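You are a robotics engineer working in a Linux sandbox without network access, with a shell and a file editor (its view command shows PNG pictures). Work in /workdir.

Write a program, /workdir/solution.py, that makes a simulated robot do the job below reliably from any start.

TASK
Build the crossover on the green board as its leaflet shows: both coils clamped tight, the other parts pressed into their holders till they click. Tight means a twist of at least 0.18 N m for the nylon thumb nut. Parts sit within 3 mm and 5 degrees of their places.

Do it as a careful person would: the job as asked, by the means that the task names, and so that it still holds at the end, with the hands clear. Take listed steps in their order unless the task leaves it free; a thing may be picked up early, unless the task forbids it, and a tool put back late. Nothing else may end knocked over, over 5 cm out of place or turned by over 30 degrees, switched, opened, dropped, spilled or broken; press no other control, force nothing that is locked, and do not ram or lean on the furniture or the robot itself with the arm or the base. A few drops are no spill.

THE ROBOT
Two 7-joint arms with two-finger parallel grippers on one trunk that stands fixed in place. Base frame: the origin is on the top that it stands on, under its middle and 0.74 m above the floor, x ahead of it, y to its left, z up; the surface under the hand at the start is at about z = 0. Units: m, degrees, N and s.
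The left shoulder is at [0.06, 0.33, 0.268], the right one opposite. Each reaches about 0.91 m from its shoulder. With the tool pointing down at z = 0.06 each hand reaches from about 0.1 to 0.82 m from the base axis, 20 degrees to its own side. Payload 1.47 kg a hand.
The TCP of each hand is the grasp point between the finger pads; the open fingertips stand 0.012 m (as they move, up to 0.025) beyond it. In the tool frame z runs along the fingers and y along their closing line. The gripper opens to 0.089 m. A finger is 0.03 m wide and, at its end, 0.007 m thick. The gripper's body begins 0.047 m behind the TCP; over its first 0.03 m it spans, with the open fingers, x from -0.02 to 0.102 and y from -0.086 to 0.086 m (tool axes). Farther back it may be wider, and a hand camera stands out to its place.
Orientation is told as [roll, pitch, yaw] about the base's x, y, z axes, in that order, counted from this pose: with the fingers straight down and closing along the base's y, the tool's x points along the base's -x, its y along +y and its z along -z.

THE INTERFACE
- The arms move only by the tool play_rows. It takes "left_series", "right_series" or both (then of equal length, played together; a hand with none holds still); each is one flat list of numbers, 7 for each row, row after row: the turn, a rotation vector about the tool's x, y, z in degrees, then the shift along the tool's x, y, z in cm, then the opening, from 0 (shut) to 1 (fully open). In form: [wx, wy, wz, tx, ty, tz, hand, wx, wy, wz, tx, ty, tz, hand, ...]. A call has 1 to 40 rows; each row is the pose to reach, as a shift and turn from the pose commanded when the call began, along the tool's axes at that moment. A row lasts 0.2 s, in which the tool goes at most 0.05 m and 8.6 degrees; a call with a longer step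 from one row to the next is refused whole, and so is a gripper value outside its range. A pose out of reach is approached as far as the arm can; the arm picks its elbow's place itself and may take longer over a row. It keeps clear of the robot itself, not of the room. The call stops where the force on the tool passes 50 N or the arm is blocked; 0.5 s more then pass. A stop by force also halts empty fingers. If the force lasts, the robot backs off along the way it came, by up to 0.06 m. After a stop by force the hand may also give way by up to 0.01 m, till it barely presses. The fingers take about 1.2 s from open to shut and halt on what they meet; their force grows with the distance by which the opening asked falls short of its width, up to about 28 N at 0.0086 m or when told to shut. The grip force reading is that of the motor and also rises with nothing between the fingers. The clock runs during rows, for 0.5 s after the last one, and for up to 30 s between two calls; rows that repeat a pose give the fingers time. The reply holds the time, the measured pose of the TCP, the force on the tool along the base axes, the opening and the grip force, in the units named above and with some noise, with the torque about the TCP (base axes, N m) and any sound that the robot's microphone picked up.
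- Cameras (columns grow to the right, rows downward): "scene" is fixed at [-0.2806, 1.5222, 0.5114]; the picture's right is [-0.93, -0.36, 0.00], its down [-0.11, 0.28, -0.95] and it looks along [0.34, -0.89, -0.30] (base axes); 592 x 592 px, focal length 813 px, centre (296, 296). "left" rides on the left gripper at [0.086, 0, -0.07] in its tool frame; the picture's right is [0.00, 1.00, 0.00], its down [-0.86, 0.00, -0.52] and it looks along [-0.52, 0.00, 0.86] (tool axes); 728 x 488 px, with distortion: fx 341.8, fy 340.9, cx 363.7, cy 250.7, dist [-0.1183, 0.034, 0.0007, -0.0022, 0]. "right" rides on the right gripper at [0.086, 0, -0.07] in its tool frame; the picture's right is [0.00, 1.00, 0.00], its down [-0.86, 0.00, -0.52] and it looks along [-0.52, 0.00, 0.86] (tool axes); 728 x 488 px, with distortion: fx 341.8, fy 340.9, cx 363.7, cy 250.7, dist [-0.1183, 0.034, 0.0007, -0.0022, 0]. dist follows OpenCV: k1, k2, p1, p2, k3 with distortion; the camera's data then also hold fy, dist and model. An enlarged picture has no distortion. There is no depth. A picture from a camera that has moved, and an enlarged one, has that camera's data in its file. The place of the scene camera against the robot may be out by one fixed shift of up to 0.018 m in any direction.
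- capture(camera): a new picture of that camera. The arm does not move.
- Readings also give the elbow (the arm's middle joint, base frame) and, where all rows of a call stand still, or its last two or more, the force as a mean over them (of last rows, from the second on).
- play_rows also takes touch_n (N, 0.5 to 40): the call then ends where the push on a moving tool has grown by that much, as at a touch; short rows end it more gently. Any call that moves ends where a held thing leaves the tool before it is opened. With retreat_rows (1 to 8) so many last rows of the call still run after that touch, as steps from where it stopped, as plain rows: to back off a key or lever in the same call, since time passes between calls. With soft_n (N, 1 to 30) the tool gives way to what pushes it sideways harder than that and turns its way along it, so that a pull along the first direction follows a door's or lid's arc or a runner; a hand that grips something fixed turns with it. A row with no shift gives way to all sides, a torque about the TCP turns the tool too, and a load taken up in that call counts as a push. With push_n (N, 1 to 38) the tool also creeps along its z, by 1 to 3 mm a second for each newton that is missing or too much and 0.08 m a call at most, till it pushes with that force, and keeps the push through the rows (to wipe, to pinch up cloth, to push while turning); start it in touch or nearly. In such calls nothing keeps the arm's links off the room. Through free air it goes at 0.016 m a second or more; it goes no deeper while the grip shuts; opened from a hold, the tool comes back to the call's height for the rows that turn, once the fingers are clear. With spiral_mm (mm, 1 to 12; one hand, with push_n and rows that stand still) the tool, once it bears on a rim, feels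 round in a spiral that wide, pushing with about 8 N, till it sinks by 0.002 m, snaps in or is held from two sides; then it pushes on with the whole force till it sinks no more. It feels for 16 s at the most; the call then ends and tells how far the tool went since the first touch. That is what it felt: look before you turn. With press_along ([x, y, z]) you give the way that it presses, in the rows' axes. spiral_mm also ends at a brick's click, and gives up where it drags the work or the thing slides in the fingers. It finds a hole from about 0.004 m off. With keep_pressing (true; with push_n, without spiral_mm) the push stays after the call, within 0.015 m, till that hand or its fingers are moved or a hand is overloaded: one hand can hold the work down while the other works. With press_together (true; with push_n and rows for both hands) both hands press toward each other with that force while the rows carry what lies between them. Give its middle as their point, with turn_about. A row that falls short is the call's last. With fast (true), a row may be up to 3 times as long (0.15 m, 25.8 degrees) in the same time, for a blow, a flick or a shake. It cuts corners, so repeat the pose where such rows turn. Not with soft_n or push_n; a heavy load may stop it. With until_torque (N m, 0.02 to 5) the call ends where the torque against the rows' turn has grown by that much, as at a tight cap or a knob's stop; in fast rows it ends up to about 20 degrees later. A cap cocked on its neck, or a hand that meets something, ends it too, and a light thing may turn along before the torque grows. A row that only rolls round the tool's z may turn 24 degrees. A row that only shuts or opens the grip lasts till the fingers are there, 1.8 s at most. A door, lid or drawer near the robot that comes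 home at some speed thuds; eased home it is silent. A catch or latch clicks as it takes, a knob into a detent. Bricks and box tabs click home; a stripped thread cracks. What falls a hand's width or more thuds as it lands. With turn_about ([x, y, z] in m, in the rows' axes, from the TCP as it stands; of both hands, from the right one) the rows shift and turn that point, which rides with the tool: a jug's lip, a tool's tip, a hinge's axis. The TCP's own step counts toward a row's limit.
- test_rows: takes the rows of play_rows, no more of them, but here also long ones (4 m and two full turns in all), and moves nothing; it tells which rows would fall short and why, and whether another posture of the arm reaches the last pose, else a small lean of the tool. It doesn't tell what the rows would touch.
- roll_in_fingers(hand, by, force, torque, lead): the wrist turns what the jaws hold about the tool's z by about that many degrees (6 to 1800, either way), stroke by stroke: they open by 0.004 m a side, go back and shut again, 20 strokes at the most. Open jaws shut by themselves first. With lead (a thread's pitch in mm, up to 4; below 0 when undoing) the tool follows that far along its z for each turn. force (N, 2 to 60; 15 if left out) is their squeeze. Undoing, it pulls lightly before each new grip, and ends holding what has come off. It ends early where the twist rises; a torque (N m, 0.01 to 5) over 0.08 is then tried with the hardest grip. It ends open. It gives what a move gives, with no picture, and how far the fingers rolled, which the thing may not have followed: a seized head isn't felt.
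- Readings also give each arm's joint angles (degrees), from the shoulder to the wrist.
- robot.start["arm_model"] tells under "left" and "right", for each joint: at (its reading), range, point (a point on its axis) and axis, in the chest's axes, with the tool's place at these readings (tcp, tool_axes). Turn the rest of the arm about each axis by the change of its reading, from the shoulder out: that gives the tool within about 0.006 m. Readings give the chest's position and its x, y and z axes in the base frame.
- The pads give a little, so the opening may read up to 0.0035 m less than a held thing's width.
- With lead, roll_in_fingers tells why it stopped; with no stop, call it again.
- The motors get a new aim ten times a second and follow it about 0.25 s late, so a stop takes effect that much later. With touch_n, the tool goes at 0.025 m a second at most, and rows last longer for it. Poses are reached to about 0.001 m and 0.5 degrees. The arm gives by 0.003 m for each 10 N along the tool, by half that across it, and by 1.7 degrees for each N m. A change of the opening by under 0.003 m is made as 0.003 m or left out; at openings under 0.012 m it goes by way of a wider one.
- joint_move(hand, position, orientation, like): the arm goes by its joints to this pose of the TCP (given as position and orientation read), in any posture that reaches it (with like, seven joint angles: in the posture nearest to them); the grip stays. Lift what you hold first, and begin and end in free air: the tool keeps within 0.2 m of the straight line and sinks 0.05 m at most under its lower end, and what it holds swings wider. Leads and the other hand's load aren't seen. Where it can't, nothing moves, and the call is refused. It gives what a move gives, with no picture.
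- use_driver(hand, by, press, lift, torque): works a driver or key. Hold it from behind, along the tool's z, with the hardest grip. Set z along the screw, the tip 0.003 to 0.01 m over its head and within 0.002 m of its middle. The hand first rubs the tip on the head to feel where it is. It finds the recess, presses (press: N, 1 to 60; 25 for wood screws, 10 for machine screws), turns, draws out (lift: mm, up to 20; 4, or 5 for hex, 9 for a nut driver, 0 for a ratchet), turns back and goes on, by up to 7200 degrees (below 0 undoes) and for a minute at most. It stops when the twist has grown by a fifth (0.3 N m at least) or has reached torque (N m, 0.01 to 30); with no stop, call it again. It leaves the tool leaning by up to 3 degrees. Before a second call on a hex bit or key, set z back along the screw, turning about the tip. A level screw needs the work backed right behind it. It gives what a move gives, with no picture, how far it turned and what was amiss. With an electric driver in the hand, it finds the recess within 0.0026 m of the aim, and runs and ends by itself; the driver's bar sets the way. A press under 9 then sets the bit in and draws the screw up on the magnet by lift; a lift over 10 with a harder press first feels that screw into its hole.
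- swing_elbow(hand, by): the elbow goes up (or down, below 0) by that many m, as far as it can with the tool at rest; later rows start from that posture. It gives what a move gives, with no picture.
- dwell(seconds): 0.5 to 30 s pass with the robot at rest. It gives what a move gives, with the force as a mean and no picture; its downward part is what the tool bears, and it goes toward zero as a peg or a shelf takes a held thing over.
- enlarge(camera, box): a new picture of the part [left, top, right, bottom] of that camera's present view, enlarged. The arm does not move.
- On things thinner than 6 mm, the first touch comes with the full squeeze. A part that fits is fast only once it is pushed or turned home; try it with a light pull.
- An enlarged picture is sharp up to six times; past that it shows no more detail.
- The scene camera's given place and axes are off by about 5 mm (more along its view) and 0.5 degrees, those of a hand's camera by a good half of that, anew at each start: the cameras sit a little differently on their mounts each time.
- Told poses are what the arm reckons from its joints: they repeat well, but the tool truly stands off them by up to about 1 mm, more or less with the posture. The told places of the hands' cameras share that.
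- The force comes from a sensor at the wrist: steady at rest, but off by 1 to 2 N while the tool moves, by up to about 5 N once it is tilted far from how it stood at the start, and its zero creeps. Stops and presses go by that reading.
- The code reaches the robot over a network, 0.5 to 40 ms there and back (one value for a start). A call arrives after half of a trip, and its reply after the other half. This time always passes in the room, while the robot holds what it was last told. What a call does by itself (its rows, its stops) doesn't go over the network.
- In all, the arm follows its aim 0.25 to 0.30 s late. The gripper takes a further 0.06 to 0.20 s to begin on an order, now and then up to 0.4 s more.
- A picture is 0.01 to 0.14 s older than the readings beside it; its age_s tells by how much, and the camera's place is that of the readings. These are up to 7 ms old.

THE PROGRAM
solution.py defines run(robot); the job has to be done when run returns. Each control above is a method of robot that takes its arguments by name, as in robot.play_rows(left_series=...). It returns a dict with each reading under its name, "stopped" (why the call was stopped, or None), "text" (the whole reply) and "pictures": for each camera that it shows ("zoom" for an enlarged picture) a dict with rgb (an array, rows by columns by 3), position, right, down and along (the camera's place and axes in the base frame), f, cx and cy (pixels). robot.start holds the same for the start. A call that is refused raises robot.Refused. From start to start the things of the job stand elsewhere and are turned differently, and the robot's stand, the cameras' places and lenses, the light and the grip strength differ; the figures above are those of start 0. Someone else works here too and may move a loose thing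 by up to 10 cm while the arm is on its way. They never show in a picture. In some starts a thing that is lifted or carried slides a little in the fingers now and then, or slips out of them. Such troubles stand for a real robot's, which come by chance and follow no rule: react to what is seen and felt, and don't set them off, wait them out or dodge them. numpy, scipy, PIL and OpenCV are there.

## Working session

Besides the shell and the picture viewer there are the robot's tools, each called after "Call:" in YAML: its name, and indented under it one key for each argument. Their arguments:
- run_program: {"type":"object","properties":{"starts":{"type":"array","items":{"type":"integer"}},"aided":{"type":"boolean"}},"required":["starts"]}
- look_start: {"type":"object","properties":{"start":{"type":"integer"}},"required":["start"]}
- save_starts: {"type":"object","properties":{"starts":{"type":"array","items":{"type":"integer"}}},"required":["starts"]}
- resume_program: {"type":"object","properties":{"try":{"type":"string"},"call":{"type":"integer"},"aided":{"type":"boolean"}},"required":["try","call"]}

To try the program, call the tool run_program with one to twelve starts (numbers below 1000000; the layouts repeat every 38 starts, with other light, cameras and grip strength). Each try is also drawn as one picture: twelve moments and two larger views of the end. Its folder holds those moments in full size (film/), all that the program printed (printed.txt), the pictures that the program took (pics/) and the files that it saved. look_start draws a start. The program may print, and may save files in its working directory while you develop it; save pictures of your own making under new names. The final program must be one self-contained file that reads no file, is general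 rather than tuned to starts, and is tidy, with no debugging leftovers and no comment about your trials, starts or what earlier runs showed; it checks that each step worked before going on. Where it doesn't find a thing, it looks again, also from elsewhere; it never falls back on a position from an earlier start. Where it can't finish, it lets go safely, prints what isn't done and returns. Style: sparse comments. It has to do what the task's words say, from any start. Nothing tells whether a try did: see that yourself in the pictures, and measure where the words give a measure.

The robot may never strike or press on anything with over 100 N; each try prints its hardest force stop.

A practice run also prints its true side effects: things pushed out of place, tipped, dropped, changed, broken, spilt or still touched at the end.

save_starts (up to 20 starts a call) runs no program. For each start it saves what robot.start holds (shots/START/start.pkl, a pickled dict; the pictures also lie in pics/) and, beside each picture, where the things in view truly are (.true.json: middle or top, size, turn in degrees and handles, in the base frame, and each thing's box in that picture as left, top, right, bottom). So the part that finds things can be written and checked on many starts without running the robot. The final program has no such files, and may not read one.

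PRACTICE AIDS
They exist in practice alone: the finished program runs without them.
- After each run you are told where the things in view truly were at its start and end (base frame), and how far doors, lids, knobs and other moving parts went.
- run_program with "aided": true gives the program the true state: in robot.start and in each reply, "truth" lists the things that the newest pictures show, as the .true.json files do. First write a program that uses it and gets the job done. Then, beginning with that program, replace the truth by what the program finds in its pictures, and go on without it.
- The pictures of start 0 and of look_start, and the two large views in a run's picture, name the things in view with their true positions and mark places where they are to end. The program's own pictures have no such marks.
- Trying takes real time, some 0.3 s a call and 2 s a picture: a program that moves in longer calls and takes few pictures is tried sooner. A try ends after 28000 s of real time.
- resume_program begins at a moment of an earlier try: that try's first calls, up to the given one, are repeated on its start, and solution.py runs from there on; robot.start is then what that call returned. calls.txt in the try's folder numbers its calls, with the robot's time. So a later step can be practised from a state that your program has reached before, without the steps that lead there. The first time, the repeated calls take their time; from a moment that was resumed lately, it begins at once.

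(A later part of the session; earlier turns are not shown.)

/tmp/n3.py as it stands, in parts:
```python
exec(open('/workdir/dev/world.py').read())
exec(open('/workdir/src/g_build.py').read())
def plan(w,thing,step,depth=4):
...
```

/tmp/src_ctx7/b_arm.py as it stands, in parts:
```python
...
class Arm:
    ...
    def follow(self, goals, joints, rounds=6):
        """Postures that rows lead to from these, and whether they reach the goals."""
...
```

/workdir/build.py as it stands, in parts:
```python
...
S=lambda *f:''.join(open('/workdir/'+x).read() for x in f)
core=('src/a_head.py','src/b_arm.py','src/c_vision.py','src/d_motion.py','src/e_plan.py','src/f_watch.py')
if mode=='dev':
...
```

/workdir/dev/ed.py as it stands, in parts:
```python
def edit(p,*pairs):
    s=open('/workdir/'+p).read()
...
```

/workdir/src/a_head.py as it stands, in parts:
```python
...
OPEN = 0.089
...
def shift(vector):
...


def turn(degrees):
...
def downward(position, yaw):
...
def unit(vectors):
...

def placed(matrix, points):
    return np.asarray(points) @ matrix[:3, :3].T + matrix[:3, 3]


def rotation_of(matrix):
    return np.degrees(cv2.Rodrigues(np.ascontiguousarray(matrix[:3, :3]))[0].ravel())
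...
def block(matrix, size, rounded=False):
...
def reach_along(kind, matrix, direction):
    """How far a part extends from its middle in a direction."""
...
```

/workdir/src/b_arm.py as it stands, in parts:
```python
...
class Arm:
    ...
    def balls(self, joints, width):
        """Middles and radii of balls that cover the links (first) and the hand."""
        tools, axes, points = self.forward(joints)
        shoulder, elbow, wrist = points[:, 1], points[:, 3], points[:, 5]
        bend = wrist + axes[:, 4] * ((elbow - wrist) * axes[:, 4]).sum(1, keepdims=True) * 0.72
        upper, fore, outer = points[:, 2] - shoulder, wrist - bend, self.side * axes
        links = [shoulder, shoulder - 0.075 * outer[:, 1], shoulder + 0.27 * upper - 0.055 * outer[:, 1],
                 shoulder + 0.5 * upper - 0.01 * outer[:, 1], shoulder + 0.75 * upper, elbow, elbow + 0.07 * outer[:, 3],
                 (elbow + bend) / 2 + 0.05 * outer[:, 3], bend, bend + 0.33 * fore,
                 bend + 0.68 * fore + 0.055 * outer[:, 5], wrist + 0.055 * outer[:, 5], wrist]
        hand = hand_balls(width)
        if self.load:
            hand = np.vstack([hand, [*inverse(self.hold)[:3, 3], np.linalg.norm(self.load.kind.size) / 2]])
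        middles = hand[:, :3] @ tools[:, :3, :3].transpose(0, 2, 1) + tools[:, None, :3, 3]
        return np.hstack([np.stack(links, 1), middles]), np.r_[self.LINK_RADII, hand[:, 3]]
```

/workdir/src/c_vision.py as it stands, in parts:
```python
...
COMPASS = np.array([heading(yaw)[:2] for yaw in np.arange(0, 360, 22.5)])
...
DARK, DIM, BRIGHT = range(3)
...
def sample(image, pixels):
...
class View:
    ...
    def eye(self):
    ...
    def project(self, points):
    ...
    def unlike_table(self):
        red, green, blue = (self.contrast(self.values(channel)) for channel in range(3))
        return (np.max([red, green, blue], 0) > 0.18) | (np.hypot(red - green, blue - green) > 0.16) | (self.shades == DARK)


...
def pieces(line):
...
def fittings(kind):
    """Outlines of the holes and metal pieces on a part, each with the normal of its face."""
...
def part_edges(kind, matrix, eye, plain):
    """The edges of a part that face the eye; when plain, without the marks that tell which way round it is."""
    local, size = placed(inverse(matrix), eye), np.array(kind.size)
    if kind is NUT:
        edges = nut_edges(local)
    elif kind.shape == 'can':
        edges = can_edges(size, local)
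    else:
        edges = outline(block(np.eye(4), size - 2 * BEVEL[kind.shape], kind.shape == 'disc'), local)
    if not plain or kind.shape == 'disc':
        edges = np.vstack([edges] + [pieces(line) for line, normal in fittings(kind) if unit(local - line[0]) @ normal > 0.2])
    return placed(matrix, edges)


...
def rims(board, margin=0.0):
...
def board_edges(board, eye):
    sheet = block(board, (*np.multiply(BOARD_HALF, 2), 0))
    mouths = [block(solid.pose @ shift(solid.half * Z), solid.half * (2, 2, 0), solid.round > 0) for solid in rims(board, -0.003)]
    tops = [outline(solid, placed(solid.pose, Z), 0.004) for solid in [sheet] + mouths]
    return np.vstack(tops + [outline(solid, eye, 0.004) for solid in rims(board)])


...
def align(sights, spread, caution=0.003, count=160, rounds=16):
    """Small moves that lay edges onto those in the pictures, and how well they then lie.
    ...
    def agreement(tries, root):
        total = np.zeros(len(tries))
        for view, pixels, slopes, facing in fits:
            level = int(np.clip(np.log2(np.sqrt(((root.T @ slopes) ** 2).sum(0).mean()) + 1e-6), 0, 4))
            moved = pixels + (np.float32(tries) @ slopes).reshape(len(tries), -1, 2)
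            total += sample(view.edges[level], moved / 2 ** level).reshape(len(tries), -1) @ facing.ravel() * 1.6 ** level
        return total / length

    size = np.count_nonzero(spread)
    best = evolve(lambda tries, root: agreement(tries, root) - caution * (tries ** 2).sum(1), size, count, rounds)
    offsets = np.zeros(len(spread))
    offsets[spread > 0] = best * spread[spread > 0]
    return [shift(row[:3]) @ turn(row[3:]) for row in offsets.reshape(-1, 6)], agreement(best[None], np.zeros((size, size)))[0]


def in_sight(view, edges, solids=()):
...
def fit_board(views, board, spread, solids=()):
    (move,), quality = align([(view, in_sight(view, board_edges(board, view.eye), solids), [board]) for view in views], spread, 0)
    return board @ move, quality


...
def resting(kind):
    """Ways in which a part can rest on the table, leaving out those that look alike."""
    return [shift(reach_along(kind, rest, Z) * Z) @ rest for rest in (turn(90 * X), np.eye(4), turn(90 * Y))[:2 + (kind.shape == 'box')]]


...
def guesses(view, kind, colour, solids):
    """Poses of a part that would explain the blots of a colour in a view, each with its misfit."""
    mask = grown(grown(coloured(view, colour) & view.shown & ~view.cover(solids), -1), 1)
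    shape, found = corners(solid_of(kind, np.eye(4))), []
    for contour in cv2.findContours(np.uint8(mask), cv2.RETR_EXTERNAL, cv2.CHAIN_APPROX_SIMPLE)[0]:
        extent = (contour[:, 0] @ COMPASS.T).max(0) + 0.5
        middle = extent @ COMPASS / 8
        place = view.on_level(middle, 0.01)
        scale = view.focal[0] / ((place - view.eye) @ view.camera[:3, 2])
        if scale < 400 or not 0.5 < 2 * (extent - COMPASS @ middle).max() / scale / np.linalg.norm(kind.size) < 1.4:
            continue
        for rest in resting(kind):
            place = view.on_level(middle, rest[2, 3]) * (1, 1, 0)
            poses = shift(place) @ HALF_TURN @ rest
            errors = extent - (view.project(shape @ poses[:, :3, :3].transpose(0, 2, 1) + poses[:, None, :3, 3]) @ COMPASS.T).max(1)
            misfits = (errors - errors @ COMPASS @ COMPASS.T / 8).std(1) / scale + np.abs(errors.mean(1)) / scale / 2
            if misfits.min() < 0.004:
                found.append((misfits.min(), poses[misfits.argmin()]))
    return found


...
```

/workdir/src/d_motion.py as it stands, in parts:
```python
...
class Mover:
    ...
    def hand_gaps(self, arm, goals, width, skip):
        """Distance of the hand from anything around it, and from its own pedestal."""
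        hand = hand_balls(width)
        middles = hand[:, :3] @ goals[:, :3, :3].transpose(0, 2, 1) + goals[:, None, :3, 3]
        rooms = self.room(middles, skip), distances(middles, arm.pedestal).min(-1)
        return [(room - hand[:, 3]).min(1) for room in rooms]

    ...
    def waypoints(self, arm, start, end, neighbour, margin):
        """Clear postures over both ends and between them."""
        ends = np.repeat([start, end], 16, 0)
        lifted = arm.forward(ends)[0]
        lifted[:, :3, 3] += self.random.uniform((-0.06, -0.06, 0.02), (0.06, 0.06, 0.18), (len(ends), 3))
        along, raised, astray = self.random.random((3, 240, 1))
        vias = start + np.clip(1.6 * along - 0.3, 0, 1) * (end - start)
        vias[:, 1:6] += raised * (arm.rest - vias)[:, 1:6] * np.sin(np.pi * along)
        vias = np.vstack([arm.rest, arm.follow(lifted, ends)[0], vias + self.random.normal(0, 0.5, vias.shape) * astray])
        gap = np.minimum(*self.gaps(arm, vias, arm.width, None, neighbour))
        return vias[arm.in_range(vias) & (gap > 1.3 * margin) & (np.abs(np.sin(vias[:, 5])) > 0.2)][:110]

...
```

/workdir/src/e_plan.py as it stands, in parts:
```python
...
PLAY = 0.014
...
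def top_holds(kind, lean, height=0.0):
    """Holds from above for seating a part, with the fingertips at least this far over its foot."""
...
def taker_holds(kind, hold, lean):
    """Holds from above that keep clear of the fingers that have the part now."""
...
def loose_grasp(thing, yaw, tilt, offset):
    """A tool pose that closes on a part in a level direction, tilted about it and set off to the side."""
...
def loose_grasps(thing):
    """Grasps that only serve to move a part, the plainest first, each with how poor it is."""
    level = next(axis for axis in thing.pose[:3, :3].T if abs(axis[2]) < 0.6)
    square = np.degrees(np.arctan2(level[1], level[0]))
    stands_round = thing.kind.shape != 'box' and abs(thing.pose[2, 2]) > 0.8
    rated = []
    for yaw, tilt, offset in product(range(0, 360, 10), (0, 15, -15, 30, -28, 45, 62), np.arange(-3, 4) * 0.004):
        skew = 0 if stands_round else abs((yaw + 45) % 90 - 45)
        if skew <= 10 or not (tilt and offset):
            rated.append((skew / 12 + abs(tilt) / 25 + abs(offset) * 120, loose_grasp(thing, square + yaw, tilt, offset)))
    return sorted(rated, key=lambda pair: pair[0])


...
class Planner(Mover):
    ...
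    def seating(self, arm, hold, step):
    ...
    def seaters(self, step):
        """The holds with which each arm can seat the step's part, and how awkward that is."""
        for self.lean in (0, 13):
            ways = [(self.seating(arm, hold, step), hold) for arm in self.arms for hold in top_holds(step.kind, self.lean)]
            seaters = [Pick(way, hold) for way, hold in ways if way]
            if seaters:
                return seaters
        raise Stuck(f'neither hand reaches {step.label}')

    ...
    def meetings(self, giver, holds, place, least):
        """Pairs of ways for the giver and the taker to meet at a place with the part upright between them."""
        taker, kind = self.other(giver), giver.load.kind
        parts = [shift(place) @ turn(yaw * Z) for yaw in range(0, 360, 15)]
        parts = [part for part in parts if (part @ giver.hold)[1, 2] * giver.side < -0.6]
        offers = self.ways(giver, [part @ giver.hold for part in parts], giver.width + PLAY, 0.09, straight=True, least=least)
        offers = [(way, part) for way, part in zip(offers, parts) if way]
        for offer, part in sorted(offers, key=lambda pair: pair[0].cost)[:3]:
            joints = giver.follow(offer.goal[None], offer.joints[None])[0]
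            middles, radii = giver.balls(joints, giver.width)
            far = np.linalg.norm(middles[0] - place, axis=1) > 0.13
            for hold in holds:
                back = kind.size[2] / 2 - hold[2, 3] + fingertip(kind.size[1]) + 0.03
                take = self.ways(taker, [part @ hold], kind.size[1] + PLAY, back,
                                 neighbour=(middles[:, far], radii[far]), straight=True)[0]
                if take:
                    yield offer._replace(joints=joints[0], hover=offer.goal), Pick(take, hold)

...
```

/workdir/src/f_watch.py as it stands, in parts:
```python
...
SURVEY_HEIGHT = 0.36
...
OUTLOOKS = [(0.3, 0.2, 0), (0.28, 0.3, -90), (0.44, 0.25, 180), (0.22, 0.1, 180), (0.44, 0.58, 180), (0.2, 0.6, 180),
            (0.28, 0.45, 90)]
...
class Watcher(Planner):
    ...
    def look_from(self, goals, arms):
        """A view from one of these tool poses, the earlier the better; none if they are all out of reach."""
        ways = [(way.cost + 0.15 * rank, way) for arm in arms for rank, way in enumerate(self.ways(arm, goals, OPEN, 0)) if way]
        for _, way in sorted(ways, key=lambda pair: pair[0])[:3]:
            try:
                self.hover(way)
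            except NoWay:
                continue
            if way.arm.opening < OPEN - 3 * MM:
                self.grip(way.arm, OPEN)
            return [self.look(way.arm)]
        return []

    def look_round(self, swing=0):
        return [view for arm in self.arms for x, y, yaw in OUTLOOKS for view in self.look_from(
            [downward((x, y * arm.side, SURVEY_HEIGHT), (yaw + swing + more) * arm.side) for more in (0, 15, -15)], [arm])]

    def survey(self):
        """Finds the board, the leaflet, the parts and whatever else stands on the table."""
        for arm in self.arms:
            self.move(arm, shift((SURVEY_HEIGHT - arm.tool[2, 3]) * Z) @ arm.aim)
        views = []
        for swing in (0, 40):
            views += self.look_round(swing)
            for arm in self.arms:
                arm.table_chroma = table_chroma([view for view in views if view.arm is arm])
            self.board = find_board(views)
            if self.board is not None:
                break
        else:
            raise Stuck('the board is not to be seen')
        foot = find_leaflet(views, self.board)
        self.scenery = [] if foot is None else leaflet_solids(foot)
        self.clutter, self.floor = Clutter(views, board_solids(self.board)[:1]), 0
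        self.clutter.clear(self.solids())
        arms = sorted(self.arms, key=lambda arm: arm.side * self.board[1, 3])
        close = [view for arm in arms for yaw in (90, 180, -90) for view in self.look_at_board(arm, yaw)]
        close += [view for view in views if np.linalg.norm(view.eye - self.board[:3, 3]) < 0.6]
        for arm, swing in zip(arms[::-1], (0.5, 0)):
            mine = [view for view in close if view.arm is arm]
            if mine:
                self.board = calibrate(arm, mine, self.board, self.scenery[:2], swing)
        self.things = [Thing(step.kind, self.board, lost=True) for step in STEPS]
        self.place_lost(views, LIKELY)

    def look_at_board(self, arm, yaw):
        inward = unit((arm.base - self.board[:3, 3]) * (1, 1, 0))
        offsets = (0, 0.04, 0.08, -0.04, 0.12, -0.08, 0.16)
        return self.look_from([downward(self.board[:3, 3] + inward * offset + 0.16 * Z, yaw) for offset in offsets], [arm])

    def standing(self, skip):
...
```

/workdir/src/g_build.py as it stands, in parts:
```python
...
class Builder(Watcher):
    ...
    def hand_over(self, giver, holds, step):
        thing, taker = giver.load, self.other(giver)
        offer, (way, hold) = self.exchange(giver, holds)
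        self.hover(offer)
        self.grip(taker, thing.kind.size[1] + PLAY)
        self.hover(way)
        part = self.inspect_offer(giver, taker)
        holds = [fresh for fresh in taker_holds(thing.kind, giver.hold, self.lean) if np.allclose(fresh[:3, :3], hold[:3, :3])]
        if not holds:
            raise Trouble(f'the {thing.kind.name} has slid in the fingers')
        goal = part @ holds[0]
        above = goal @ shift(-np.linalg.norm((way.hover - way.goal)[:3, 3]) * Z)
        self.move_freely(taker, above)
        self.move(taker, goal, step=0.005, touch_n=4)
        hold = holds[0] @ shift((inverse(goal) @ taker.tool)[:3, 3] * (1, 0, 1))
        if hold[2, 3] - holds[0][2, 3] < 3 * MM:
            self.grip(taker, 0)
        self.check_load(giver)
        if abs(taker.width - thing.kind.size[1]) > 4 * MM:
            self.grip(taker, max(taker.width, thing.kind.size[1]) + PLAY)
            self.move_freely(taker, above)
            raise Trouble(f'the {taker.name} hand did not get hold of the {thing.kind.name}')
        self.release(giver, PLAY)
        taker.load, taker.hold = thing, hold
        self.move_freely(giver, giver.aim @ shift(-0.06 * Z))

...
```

```bash
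cd /workdir && python3 - <<'E'
from dev.ed import edit
edit('src/b_arm.py',
("""        links = [shoulder, shoulder - 0.075 * outer[:, 1], shoulder + 0.27 * upper - 0.055 * outer[:, 1],
                 shoulder + 0.5 * upper - 0.01 * outer[:, 1], shoulder + 0.75 * upper, elbow, elbow + 0.07 * outer[:, 3],
                 (elbow + bend) / 2 + 0.05 * outer[:, 3], bend, bend + 0.33 * fore,
""","""        links = [shoulder, shoulder - 0.075 * outer[:, 1], shoulder + 0.27 * upper - 0.055 * outer[:, 1],
                 shoulder + 0.5 * upper - 0.01 * outer[:, 1], shoulder + 0.75 * upper,
                 elbow, elbow + 0.07 * outer[:, 3], (elbow + bend) / 2 + 0.05 * outer[:, 3], bend, bend + 0.33 * fore,
"""))
edit('src/c_vision.py',
("""        return (np.max([red, green, blue], 0) > 0.18) | (np.hypot(red - green, blue - green) > 0.16) | (self.shades == DARK)
""","""        lighter, tinted = np.max([red, green, blue], 0) > 0.18, np.hypot(red - green, blue - green) > 0.16
        return lighter | tinted | (self.shades == DARK)
"""),
("""        edges = np.vstack([edges] + [pieces(line) for line, normal in fittings(kind) if unit(local - line[0]) @ normal > 0.2])
""","""        marks = [pieces(line) for line, normal in fittings(kind) if unit(local - line[0]) @ normal > 0.2]
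        edges = np.vstack([edges] + marks)
"""),
("""    mouths = [block(solid.pose @ shift(solid.half * Z), solid.half * (2, 2, 0), solid.round > 0) for solid in rims(board, -0.003)]
""","""    mouths = [block(solid.pose @ shift(solid.half * Z), solid.half * (2, 2, 0), solid.round > 0)
              for solid in rims(board, -0.003)]
"""),
("""            total += sample(view.edges[level], moved / 2 ** level).reshape(len(tries), -1) @ facing.ravel() * 1.6 ** level
""","""            found = sample(view.edges[level], moved / 2 ** level)
            total += found.reshape(len(tries), -1) @ facing.ravel() * 1.6 ** level
"""),
("""    return [shift(row[:3]) @ turn(row[3:]) for row in offsets.reshape(-1, 6)], agreement(best[None], np.zeros((size, size)))[0]
""","""    quality = agreement(best[None], np.zeros((size, size)))[0]
    return [shift(row[:3]) @ turn(row[3:]) for row in offsets.reshape(-1, 6)], quality
"""),
("""    (move,), quality = align([(view, in_sight(view, board_edges(board, view.eye), solids), [board]) for view in views], spread, 0)
""","""    sights = [(view, in_sight(view, board_edges(board, view.eye), solids), [board]) for view in views]
    (move,), quality = align(sights, spread, 0)
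"""),
("""    return [shift(reach_along(kind, rest, Z) * Z) @ rest for rest in (turn(90 * X), np.eye(4), turn(90 * Y))[:2 + (kind.shape == 'box')]]
""","""    rests = [turn(90 * X), np.eye(4)] + ([turn(90 * Y)] if kind.shape == 'box' else [])
    return [shift(reach_along(kind, rest, Z) * Z) @ rest for rest in rests]
"""),
("""            errors = extent - (view.project(shape @ poses[:, :3, :3].transpose(0, 2, 1) + poses[:, None, :3, 3]) @ COMPASS.T).max(1)
""","""            errors = extent - (view.project(placed(poses, shape)) @ COMPASS.T).max(1)
"""),
("""    \"\"\"A held part's pose; it is taken to have turned, or to have moved along the line of sight, only on good evidence.\"\"\"""",
 """    \"\"\"A held part's pose; a turn, or a move along the line of sight, is believed only on good evidence.\"\"\""""))
edit('src/a_head.py',
("""def placed(matrix, points):
    return np.asarray(points) @ matrix[:3, :3].T + matrix[:3, 3]
""","""def placed(matrix, points):
    \"\"\"Points moved by a pose, or by each of several.\"\"\"
    origin = matrix[:3, 3] if matrix.ndim == 2 else matrix[:, None, :3, 3]
    return np.asarray(points) @ matrix[..., :3, :3].swapaxes(-1, -2) + origin
"""))
edit('src/b_arm.py',
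("""        middles = hand[:, :3] @ tools[:, :3, :3].transpose(0, 2, 1) + tools[:, None, :3, 3]
        return np.hstack([np.stack(links, 1), middles]), np.r_""","""        return np.hstack([np.stack(links, 1), placed(tools, hand[:, :3])]), np.r_"""))
edit('src/d_motion.py',
("""        middles = hand[:, :3] @ goals[:, :3, :3].transpose(0, 2, 1) + goals[:, None, :3, 3]
""","""        middles = placed(goals, hand[:, :3])
"""),
("""        vias = np.vstack([arm.rest, arm.follow(lifted, ends)[0], vias + self.random.normal(0, 0.5, vias.shape) * astray])
""","""        vias += self.random.normal(0, 0.5, vias.shape) * astray
        vias = np.vstack([arm.rest, arm.follow(lifted, ends)[0], vias])
"""))
edit('src/e_plan.py',
("""            rated.append((skew / 12 + abs(tilt) / 25 + abs(offset) * 120, loose_grasp(thing, square + yaw, tilt, offset)))
""","""            poor = skew / 12 + abs(tilt) / 25 + abs(offset) * 120
            rated.append((poor, loose_grasp(thing, square + yaw, tilt, offset)))
"""),
("""            ways = [(self.seating(arm, hold, step), hold) for arm in self.arms for hold in top_holds(step.kind, self.lean)]
""","""            holds = top_holds(step.kind, self.lean)
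            ways = [(self.seating(arm, hold, step), hold) for arm in self.arms for hold in holds]
"""),
("""        offers = self.ways(giver, [part @ giver.hold for part in parts], giver.width + PLAY, 0.09, straight=True, least=least)
""","""        goals = [part @ giver.hold for part in parts]
        offers = self.ways(giver, goals, giver.width + PLAY, 0.09, straight=True, least=least)
"""))
edit('src/f_watch.py',
("""        ways = [(way.cost + 0.15 * rank, way) for arm in arms for rank, way in enumerate(self.ways(arm, goals, OPEN, 0)) if way]
""","""        ways = [(way.cost + 0.15 * rank, way)
                for arm in arms for rank, way in enumerate(self.ways(arm, goals, OPEN, 0)) if way]
"""),
("""        return [view for arm in self.arms for x, y, yaw in OUTLOOKS for view in self.look_from(
            [downward((x, y * arm.side, SURVEY_HEIGHT), (yaw + swing + more) * arm.side) for more in (0, 15, -15)], [arm])]
""","""        views = []
        for arm, (x, y, yaw) in product(self.arms, OUTLOOKS):
            place = (x, y * arm.side, SURVEY_HEIGHT)
            views += self.look_from([downward(place, (yaw + swing + more) * arm.side) for more in (0, 15, -15)], [arm])
        return views
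"""),
("""        offsets = (0, 0.04, 0.08, -0.04, 0.12, -0.08, 0.16)
        return self.look_from([downward(self.board[:3, 3] + inward * offset + 0.16 * Z, yaw) for offset in offsets], [arm])
""","""        over, offsets = self.board[:3, 3] + 0.16 * Z, (0, 0.04, 0.08, -0.04, 0.12, -0.08, 0.16)
        return self.look_from([downward(over + inward * offset, yaw) for offset in offsets], [arm])
"""))
edit('src/g_build.py',
("""        holds = [fresh for fresh in taker_holds(thing.kind, giver.hold, self.lean) if np.allclose(fresh[:3, :3], hold[:3, :3])]
""","""        holds = [fresh for fresh in taker_holds(thing.kind, giver.hold, self.lean)
                 if np.allclose(fresh[:3, :3], hold[:3, :3])]
"""))
E
python3 build.py final; awk 'length>120{print FILENAME":"FNR": "$0}' src/*.py; python3 build.py dev && python3 dev/undefined.py; python3 /tmp/n3.py 2>&1 | tail -22; python3 dev/replay.py 033_start95 035_start163
```

```text
undefined [] []
unused ['leaflet_of']
034_start130
   pick left tilt -28 cost 1.8 cpu 5.2 -> lay at [ 350.    -210.      21.088] drop 8.1 tilt 62 rise -0.00 hold [ -0.      4.307 -22.894]
   pick left tilt -28 cost 2.4 cpu 1.5 -> lay at [320.    240.     21.088] drop 13.1 tilt 62 rise 1.00 hold [-0.    17.894  4.307]
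   pick left tilt 0 cost 0.6 cpu 0.7 -> seat
034_start143
   pick right tilt -28 cost 2.2 cpu 3.7 -> lay at [350.    210.     21.088] drop 8.1 tilt 62 rise 0.00 hold [ -0.     -4.307 -22.894]
   pick right tilt -28 cost 2.4 cpu 1.7 -> lay at [420.    190.     21.088] drop 13.1 tilt 62 rise 1.00 hold [ 0.    17.894  4.307]
   pick left tilt 0 cost 0.6 cpu 0.8 -> seat
034_start137
   pick right tilt -28 cost 1.9 cpu 6.8 -> lay at [320.    200.     21.088] drop 8.1 tilt 62 rise -0.00 hold [ -0.      4.307 -22.894]
   pick left tilt -28 cost 2.5 cpu 1.6 -> lay at [120.     30.     21.088] drop 13.1 tilt 62 rise 1.00 hold [ 0.    17.894  4.307]
   pick right tilt 0 cost 1.1 cpu 0.4 -> seat
lean False [0.424 0.047 0.017]
   pick left tilt 0 cost 1.0 cpu 2.5 -> lay at [ 300.   -190.     17.02] drop 7.0 tilt -15 rise 1.00 hold [2.537 0.354 9.509]
   pick right tilt 0 cost 0.6 cpu 0.9 -> seat
coil on side
   pick left tilt -28 cost 2.4 cpu 1.6 -> lay at [ 280.    -200.      21.088] drop 7.1 tilt 62 rise 1.00 hold [0.    1.442 2.533]
   pick right tilt 0 cost 0.6 cpu 0.6 -> seat
coil on side
   pick left tilt 0 cost 0.6 cpu 3.8 -> lay at [ 300. -190.   22.] drop 0.0 tilt -0 rise 0.00 hold [-0.     3.317  0.   ]
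   pick left tilt -28 cost 2.2 cpu 1.3 -> lay at [120.     50.     21.088] drop 11.1 tilt 62 rise 1.00 hold [-0.    -7.572  3.604]
   pick right tilt 0 cost 0.7 cpu 0.6 -> seat
base 85
033_start95 cpu 46 rss 271 [299.865  69.972] 0.5/inf 0.8/inf 0.8/inf 0.9/inf 0.3/8 0.5/4 0.4/2 0.3/2 0.6/5 0.4/3 1.1/2 1.2/1
035_start163 cpu 50 rss 271 [200.303 -80.044] 0.8/inf 0.2/inf 1.0/inf 0.7/inf 0.6/4 0.3/0 0.7/3 0.5/2 1.1/2 0.6/3 0.0/2 1.6/1
```

```bash
cd /workdir; ls; wc -l src/*
```

```text
build.py
dev
last.sh
lg.sh
mk.py
mont.py
pics
probe.sh
runs
seg.sh
shots
solution.py
src
start0
tab.py
tab2.py
vd.py
view
vl.py
xb.sh
  180 src/a_head.py
  140 src/b_arm.py
  575 src/c_vision.py
  251 src/d_motion.py
  276 src/e_plan.py
  196 src/f_watch.py
  212 src/g_build.py
 1830 total
```

```bash
cd /workdir; cat src/a_head.py src/b_arm.py
```

```text
"""Builds the loudspeaker crossover in the order of its leaflet.

Coils and nuts are put on with one hand. The other parts lie on their backs, so one hand
picks each up and holds it upright for the other, which presses it into its holder.
"""
from collections import namedtuple
from dataclasses import dataclass
from functools import cached_property
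from itertools import product

import cv2
import numpy as np
from scipy.ndimage import distance_transform_edt, map_coordinates
from scipy.sparse.csgraph import dijkstra

X, Y, Z = np.eye(3)
MM = 0.001
OPEN = 0.089

# A part's axes: x along its length, y out of its labelled face, z up as it stands on the board.
Kind = namedtuple('Kind', 'name shape size colour')
LARGE_COIL = Kind('large coil', 'disc', (0.058, 0.058, 0.028), 'coil')
SMALL_COIL = Kind('small coil', 'disc', (0.044, 0.044, 0.020), 'coil')
COILS = LARGE_COIL, SMALL_COIL
NUT = Kind('thumb nut', 'disc', (0.026, 0.026, 0.016), 'white')
WHITE_RESISTOR = Kind('white resistor', 'box', (0.060, 0.014, 0.019), 'white')
GREEN_RESISTOR = Kind('green resistor', 'box', (0.046, 0.012, 0.018), 'green')
PLUG = Kind('plug', 'box', (0.026, 0.014, 0.022), 'orange')
RED_FILM = Kind('red capacitor', 'box', (0.042, 0.022, 0.032), 'red')
YELLOW_FILM = Kind('yellow capacitor', 'box', (0.032, 0.016, 0.026), 'yellow')
BLUE_CAN = Kind('blue capacitor', 'can', (0.030, 0.030, 0.046), 'blue')
BLACK_CAN = Kind('black capacitor', 'can', (0.022, 0.022, 0.036), 'black')

# Places on the board, from the middle of its top; x runs toward the row of the coils.
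Step = namedtuple('Step', 'kind label place')
STEPS = [
    Step(LARGE_COIL, 'L1', (0.035, 0.080, 0)),
    Step(SMALL_COIL, 'L2', (0.042, -0.088, 0)),
    Step(NUT, 'L1', (0.035, 0.080, LARGE_COIL.size[2])),
    Step(NUT, 'L2', (0.042, -0.088, SMALL_COIL.size[2])),
    Step(WHITE_RESISTOR, 'R1', (-0.008, -0.008, 0)),
    Step(GREEN_RESISTOR, 'R2', (-0.052, -0.008, 0)),
    Step(PLUG, 'IN', (-0.064, 0.088, 0)),
    Step(PLUG, 'OUT', (-0.056, -0.088, 0)),
    Step(RED_FILM, 'C3', (-0.026, 0.078, 0)),
    Step(YELLOW_FILM, 'C4', (-0.012, -0.086, 0)),
    Step(BLUE_CAN, 'C1', (0.046, 0.012, 0)),
    Step(BLACK_CAN, 'C2', (0.046, -0.036, 0)),
]
BOARD_TOP = 0.021
BOARD_HALF = (0.079, 0.124)
STUD_OVER_COIL = 0.009
RIM_HEIGHT = {'box': 0.006, 'can': 0.008}
RIM_WIDTH = {'box': 0.0035, 'can': 0.00405}
NUT_TORQUE = 0.25
NUT_LEAST_TURN = 1700  # the thread takes six turns
LEAFLET_SIZE = (0.42, 0.297)
LEAFLET_LEAN = 26.5
SURVEY_FLOOR = 0.28
MOVES_PER_STEP = 24


class Trouble(Exception):
    """A step went wrong and may be tried again."""


class NoWay(Trouble):
    """An arm cannot get where it was sent."""


class Stuck(Exception):
    """The job cannot go on."""


@dataclass(eq=False)
class Thing:
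    kind: Kind
    pose: np.ndarray
    seated: bool = False
    lost: bool = False
    surety: float = 0  # how strongly its marks have told which way round it is


# ---------------------------------------------------------------- geometry

def pose(rotation, position):
    matrix = np.eye(4)
    matrix[:3, :3], matrix[:3, 3] = rotation, position
    return matrix


def shift(vector):
    return pose(np.eye(3), vector)


def turn(degrees):
    return pose(cv2.Rodrigues(np.radians(np.asarray(degrees, float)))[0], 0)


def frame(x, z, position):
    return pose(np.column_stack([x, np.cross(z, x), z]), position)


def heading(degrees):
    return turn(degrees * Z)[:3, 0]


def downward(position, yaw):
    return frame(-heading(yaw), -Z, position)


def unit(vectors):
    return vectors / np.maximum(np.linalg.norm(vectors, axis=-1, keepdims=True), 1e-12)


def onto(direction, other):
    return turn(unit(np.cross(direction, other)) * np.degrees(np.arccos(np.clip(direction @ other, -1, 1))))


def placed(matrix, points):
    """Points moved by a pose, or by each of several."""
    origin = matrix[:3, 3] if matrix.ndim == 2 else matrix[:, None, :3, 3]
    return np.asarray(points) @ matrix[..., :3, :3].swapaxes(-1, -2) + origin


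def rotation_of(matrix):
    return np.degrees(cv2.Rodrigues(np.ascontiguousarray(matrix[:3, :3]))[0].ravel())


def from_angles(position, angles):
    roll, pitch, yaw = angles
    return shift(position) @ turn(yaw * Z) @ turn(pitch * Y) @ turn(roll * X) @ downward(0, 0)


def to_angles(tool):
    rest = tool @ downward(0, 0)
    yaw = np.degrees(np.arctan2(rest[1, 0], rest[0, 0]))
    rest = turn(-yaw * Z) @ rest
    roll, pitch = np.degrees(np.arctan2([-rest[1, 2], -rest[2, 0]], [rest[1, 1], rest[0, 0]]))
    return [float(roll), float(pitch), float(yaw)]


inverse = np.linalg.inv
Solid = namedtuple('Solid', 'pose half round')


def block(matrix, size, rounded=False):
    half = np.array(size) / 2
    return Solid(matrix, half, half[0] * rounded)


def solid_of(kind, matrix):
    return block(matrix, kind.size, kind.shape != 'box')


def distances(points, solids):
    """Distance of each point from each solid, zero inside."""
    frames = inverse([solid.pose for solid in solids]).astype(np.float32)
    radius = np.float32([solid.round for solid in solids])
    core = np.float32([solid.half - (solid.round, solid.round, 0) for solid in solids])
    flat = np.float32(points).reshape(-1, 3)
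    x, y, z = (np.maximum(np.abs(flat @ frames[:, i, :3].T + frames[:, i, 3]) - core[:, i], 0) ** 2 for i in range(3))
    return np.sqrt(np.maximum(np.sqrt(x + y) - radius, 0) ** 2 + z).reshape(*np.shape(points)[:-1], len(solids))


def ball_gaps(middles, radii, others, other_radii):
    """Least gap between two sets of balls, for each row of the first."""
    squares = (middles ** 2).sum(2)[..., None] + (others ** 2).sum(2)[:, None] - 2 * middles @ others.transpose(0, 2, 1)
    return ((np.sqrt(np.abs(squares)) - other_radii).min(2) - radii).min(1)


def reach_along(kind, matrix, direction):
    """How far a part extends from its middle in a direction."""
    local = np.abs(direction @ matrix[:3, :3]) * kind.size / 2
    return local.sum() if kind.shape == 'box' else np.hypot(*local[:2]) + local[2]


def grip_width(kind, hold):
    return 2 * reach_along(kind, np.eye(4), hold[:3, 1])


# ---------------------------------------------------------------- the robot

FINGER_HALF = 0.015
CAMERA_MOUNT = pose(np.column_stack([Y, unit(np.array([-0.857, 0, -0.515])), unit(np.array([-0.515, 0, 0.857]))]),
                    (0.086, 0, -0.07))
TRUNK = [
    block(shift((0, 0, 0.025)), (0.102, 0.102, 0.05), True),
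    block(shift((0, 0, 0.07)), (0.08, 0.08, 0.04), True),
    block(shift((-0.024, 0, 0.098)), (0.205, 0.068, 0.036)),
    block(shift((-0.01, 0, 0.1)) @ turn(-13 * Y) @ shift(0.4 * Z), (0.056, 0.056, 0.8), True),
]


def fingertip(width):
    """How far the fingertips stand beyond the TCP at this opening."""
    return np.sqrt(0.055 ** 2 - (width / 2 - 0.0085) ** 2) - 0.0295


def hand_balls(width):
    """Balls (x, y, z, radius) in the tool's frame that cover the hand."""
    tip, side = fingertip(width), width / 2
    half = [(x, side + 0.0035, tip - back, 0.0035)
            for x in (-0.0115, -0.004, 0.004, 0.0115) for back in (0.0035, 0.011)]
    half += [(x, side + 0.007, tip - back, 0.008) for x in (-0.008, 0.008) for back in (0.024, 0.037)]
    half += [(0, side + 0.013, tip - 0.05, 0.015), (0, side + 0.021, -0.048, 0.019), (0, side + 0.021, -0.068, 0.021),
             (0, 0.025, -0.095, 0.04), (0, 0.012, -0.13, 0.044), (0.086, 0.011, -0.068, 0.022)]
    middle = [(0.075, 0, -0.1, 0.02), (0.055, 0, -0.13, 0.02), (0, 0, -0.17, 0.045), (0, 0, -0.22, 0.047),
              (0, 0, -0.26, 0.05)]
    return np.vstack([half, np.multiply(half, (1, -1, 1, 1)), middle])


class Arm:
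    LINK_RADII = np.array([0.06, 0.06, 0.06, 0.058, 0.056, 0.056, 0.054, 0.056, 0.056, 0.052, 0.04, 0.046, 0.052])
    UPPER_ARM, WRIST = 5, 10
    SEEDS = np.radians([(0, 0, swivel, 120, *wrist, 0) for swivel in (0, 25, -25, 55, -55)
                        for wrist in ((0, 55), (160 * np.sign(-swivel or 1), -35))])

    def __init__(self, name, start):
        model, chest = start['arm_model'][name], np.array(start['chest position'])
        self.name = name
        self.axes = unit(np.array(model['axis']))
        self.points = np.array(model['point']) + chest
        self.at = np.radians(model['at'])
        self.low, self.high = np.radians(model['range']).T
        u, _, v = np.linalg.svd(np.transpose(model['tool_axes']))
        self.tool_at = pose(u @ v, np.array(model['tcp']) + chest)
        self.cross = np.cross(np.eye(3), self.axes[:, None])
        self.base = self.points[0] * (1, 1, 0)
        self.side = np.sign(self.base[1])
        self.pedestal = [block(shift(self.base + 0.006 * Z), (0.128, 0.128, 0.012), True),
                         block(shift(self.base + 0.12 * Z), (0.135, 0.135, 0.24), True),
                         block(shift(self.base + (-0.065, 0, 0.03)), (0.06, 0.07, 0.06))]
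        self.mount = CAMERA_MOUNT
        self.load = self.hold = None
        self.read(start)
        self.aim, self.opening = self.tool, min(self.width, OPEN)
        self.rest_pose = downward((0.24, 0.54 * self.side, 0.4), 170 * self.side)
        self.rest = self.postures(self.rest_pose[None])[0][0]

    def read(self, reply):
        self.tool = from_angles(reply[self.name + '_position'], reply[self.name + '_orientation'])
        self.joints = np.radians(reply[self.name + '_joint angles'])
        self.width = reply[self.name + '_grip_width']
        self.force = np.array(reply[self.name + '_contact_force'])

    def forward(self, joints):
        angles = (joints - self.at)[..., None, None]
        turns = np.eye(3) + np.sin(angles) * self.cross + (1 - np.cos(angles)) * (self.cross @ self.cross)
        chain = np.tile(np.eye(4), (len(joints), 1, 1))
        axes, points = np.empty((2, len(joints), 7, 3))
        for i in range(7):
            axes[:, i] = chain[:, :3, :3] @ self.axes[i]
            points[:, i] = chain[:, :3, :3] @ self.points[i] + chain[:, :3, 3]
            chain[:, :3, :3] = chain[:, :3, :3] @ turns[:, i]
            chain[:, :3, 3] = points[:, i] - chain[:, :3, :3] @ self.points[i]
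        return chain @ self.tool_at, axes, points

    @staticmethod
    def least_motion(columns, error):
        error = error * 0.1 / np.maximum(np.linalg.norm(error, axis=1, keepdims=True), 0.1)
        normal = columns.transpose(0, 2, 1) @ columns + 2e-4 * np.eye(6)
        return (columns @ np.linalg.solve(normal, error[..., None]))[..., 0]

    def follow(self, goals, joints, rounds=6):
        """Postures that rows lead to from these, and whether they reach the goals."""
        for _ in range(rounds):
            tools, axes, points = self.forward(joints)
            twist = np.cross(tools[:, :3, :3], goals[:, :3, :3], axis=1).sum(2)
            error = np.hstack([goals[:, :3, 3] - tools[:, :3, 3], 0.1 * twist])
            columns = np.dstack([np.cross(axes, tools[:, None, :3, 3] - points), 0.2 * axes])
            joints = joints + self.least_motion(columns, error)
        return joints, (np.linalg.norm(error, axis=1) < MM) & self.in_range(joints)

    def in_range(self, joints):
        return ((joints > self.low + 0.04) & (joints < self.high - 0.04)).all(-1)

    @staticmethod
    def awkwardness(joints):
        """Grows with a swivelled elbow, a rolled forearm, a stretched arm and a wrist near its singularity."""
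        return (0.6 * np.abs(joints[:, 2]) + 0.4 * np.abs(joints[:, 4]) + 2 * np.maximum(0.9 - joints[:, 3], 0)
                + 4 * np.maximum(0.35 - np.abs(np.sin(joints[:, 5])), 0))

    def postures(self, goals):
        """All postures found for the goals, and the goal that each belongs to."""
        lines, line_of = np.unique(goals[:, :3, 2:].round(5) + 0.0, axis=0, return_inverse=True)
        seeds = len(self.SEEDS)
        lines, joints = np.repeat(lines, seeds, 0), np.tile(self.SEEDS, (len(lines), 1))
        wrist = lines[..., 1] - 0.25 * lines[..., 0] - self.base
        joints[:, 0] = np.arctan2(wrist[:, 1], wrist[:, 0]) * self.axes[0, 2] - joints[:, 2]
        for _ in range(20):
            tools, axes, points = self.forward(joints)
            pointing = tools[:, None, :3, 2]
            error = np.hstack([lines[..., 1] - tools[:, :3, 3], 0.2 * (lines[..., 0] - pointing[:, 0])])
            columns = np.dstack([np.cross(axes, tools[:, None, :3, 3] - points), 0.2 * np.cross(axes, pointing)])
            columns[:, 2] = 0
            joints = joints + self.least_motion(columns, error)
        index = np.repeat(np.arange(len(goals)), seeds)
        rows = line_of.ravel()[index] * seeds + np.tile(np.arange(seeds), len(goals))
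        have, want, joints = tools[rows, :3, 0], goals[index, :3, 0], joints[rows]
        joints[:, 6] += np.arctan2((np.cross(have, want) * axes[rows, 6]).sum(1), (have * want).sum(1))
        joints = (joints + np.pi) % (2 * np.pi) - np.pi
        found = (np.linalg.norm(error[rows], axis=1) < 0.5 * MM) & self.in_range(joints)
        return joints[found], index[found]

    def balls(self, joints, width):
        """Middles and radii of balls that cover the links (first) and the hand."""
        tools, axes, points = self.forward(joints)
        shoulder, elbow, wrist = points[:, 1], points[:, 3], points[:, 5]
        bend = wrist + axes[:, 4] * ((elbow - wrist) * axes[:, 4]).sum(1, keepdims=True) * 0.72
        upper, fore, outer = points[:, 2] - shoulder, wrist - bend, self.side * axes
        links = [shoulder, shoulder - 0.075 * outer[:, 1], shoulder + 0.27 * upper - 0.055 * outer[:, 1],
                 shoulder + 0.5 * upper - 0.01 * outer[:, 1], shoulder + 0.75 * upper,
                 elbow, elbow + 0.07 * outer[:, 3], (elbow + bend) / 2 + 0.05 * outer[:, 3], bend, bend + 0.33 * fore,
                 bend + 0.68 * fore + 0.055 * outer[:, 5], wrist + 0.055 * outer[:, 5], wrist]
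        hand = hand_balls(width)
        if self.load:
            hand = np.vstack([hand, [*inverse(self.hold)[:3, 3], np.linalg.norm(self.load.kind.size) / 2]])
        return np.hstack([np.stack(links, 1), placed(tools, hand[:, :3])]), np.r_[self.LINK_RADII, hand[:, 3]]
```

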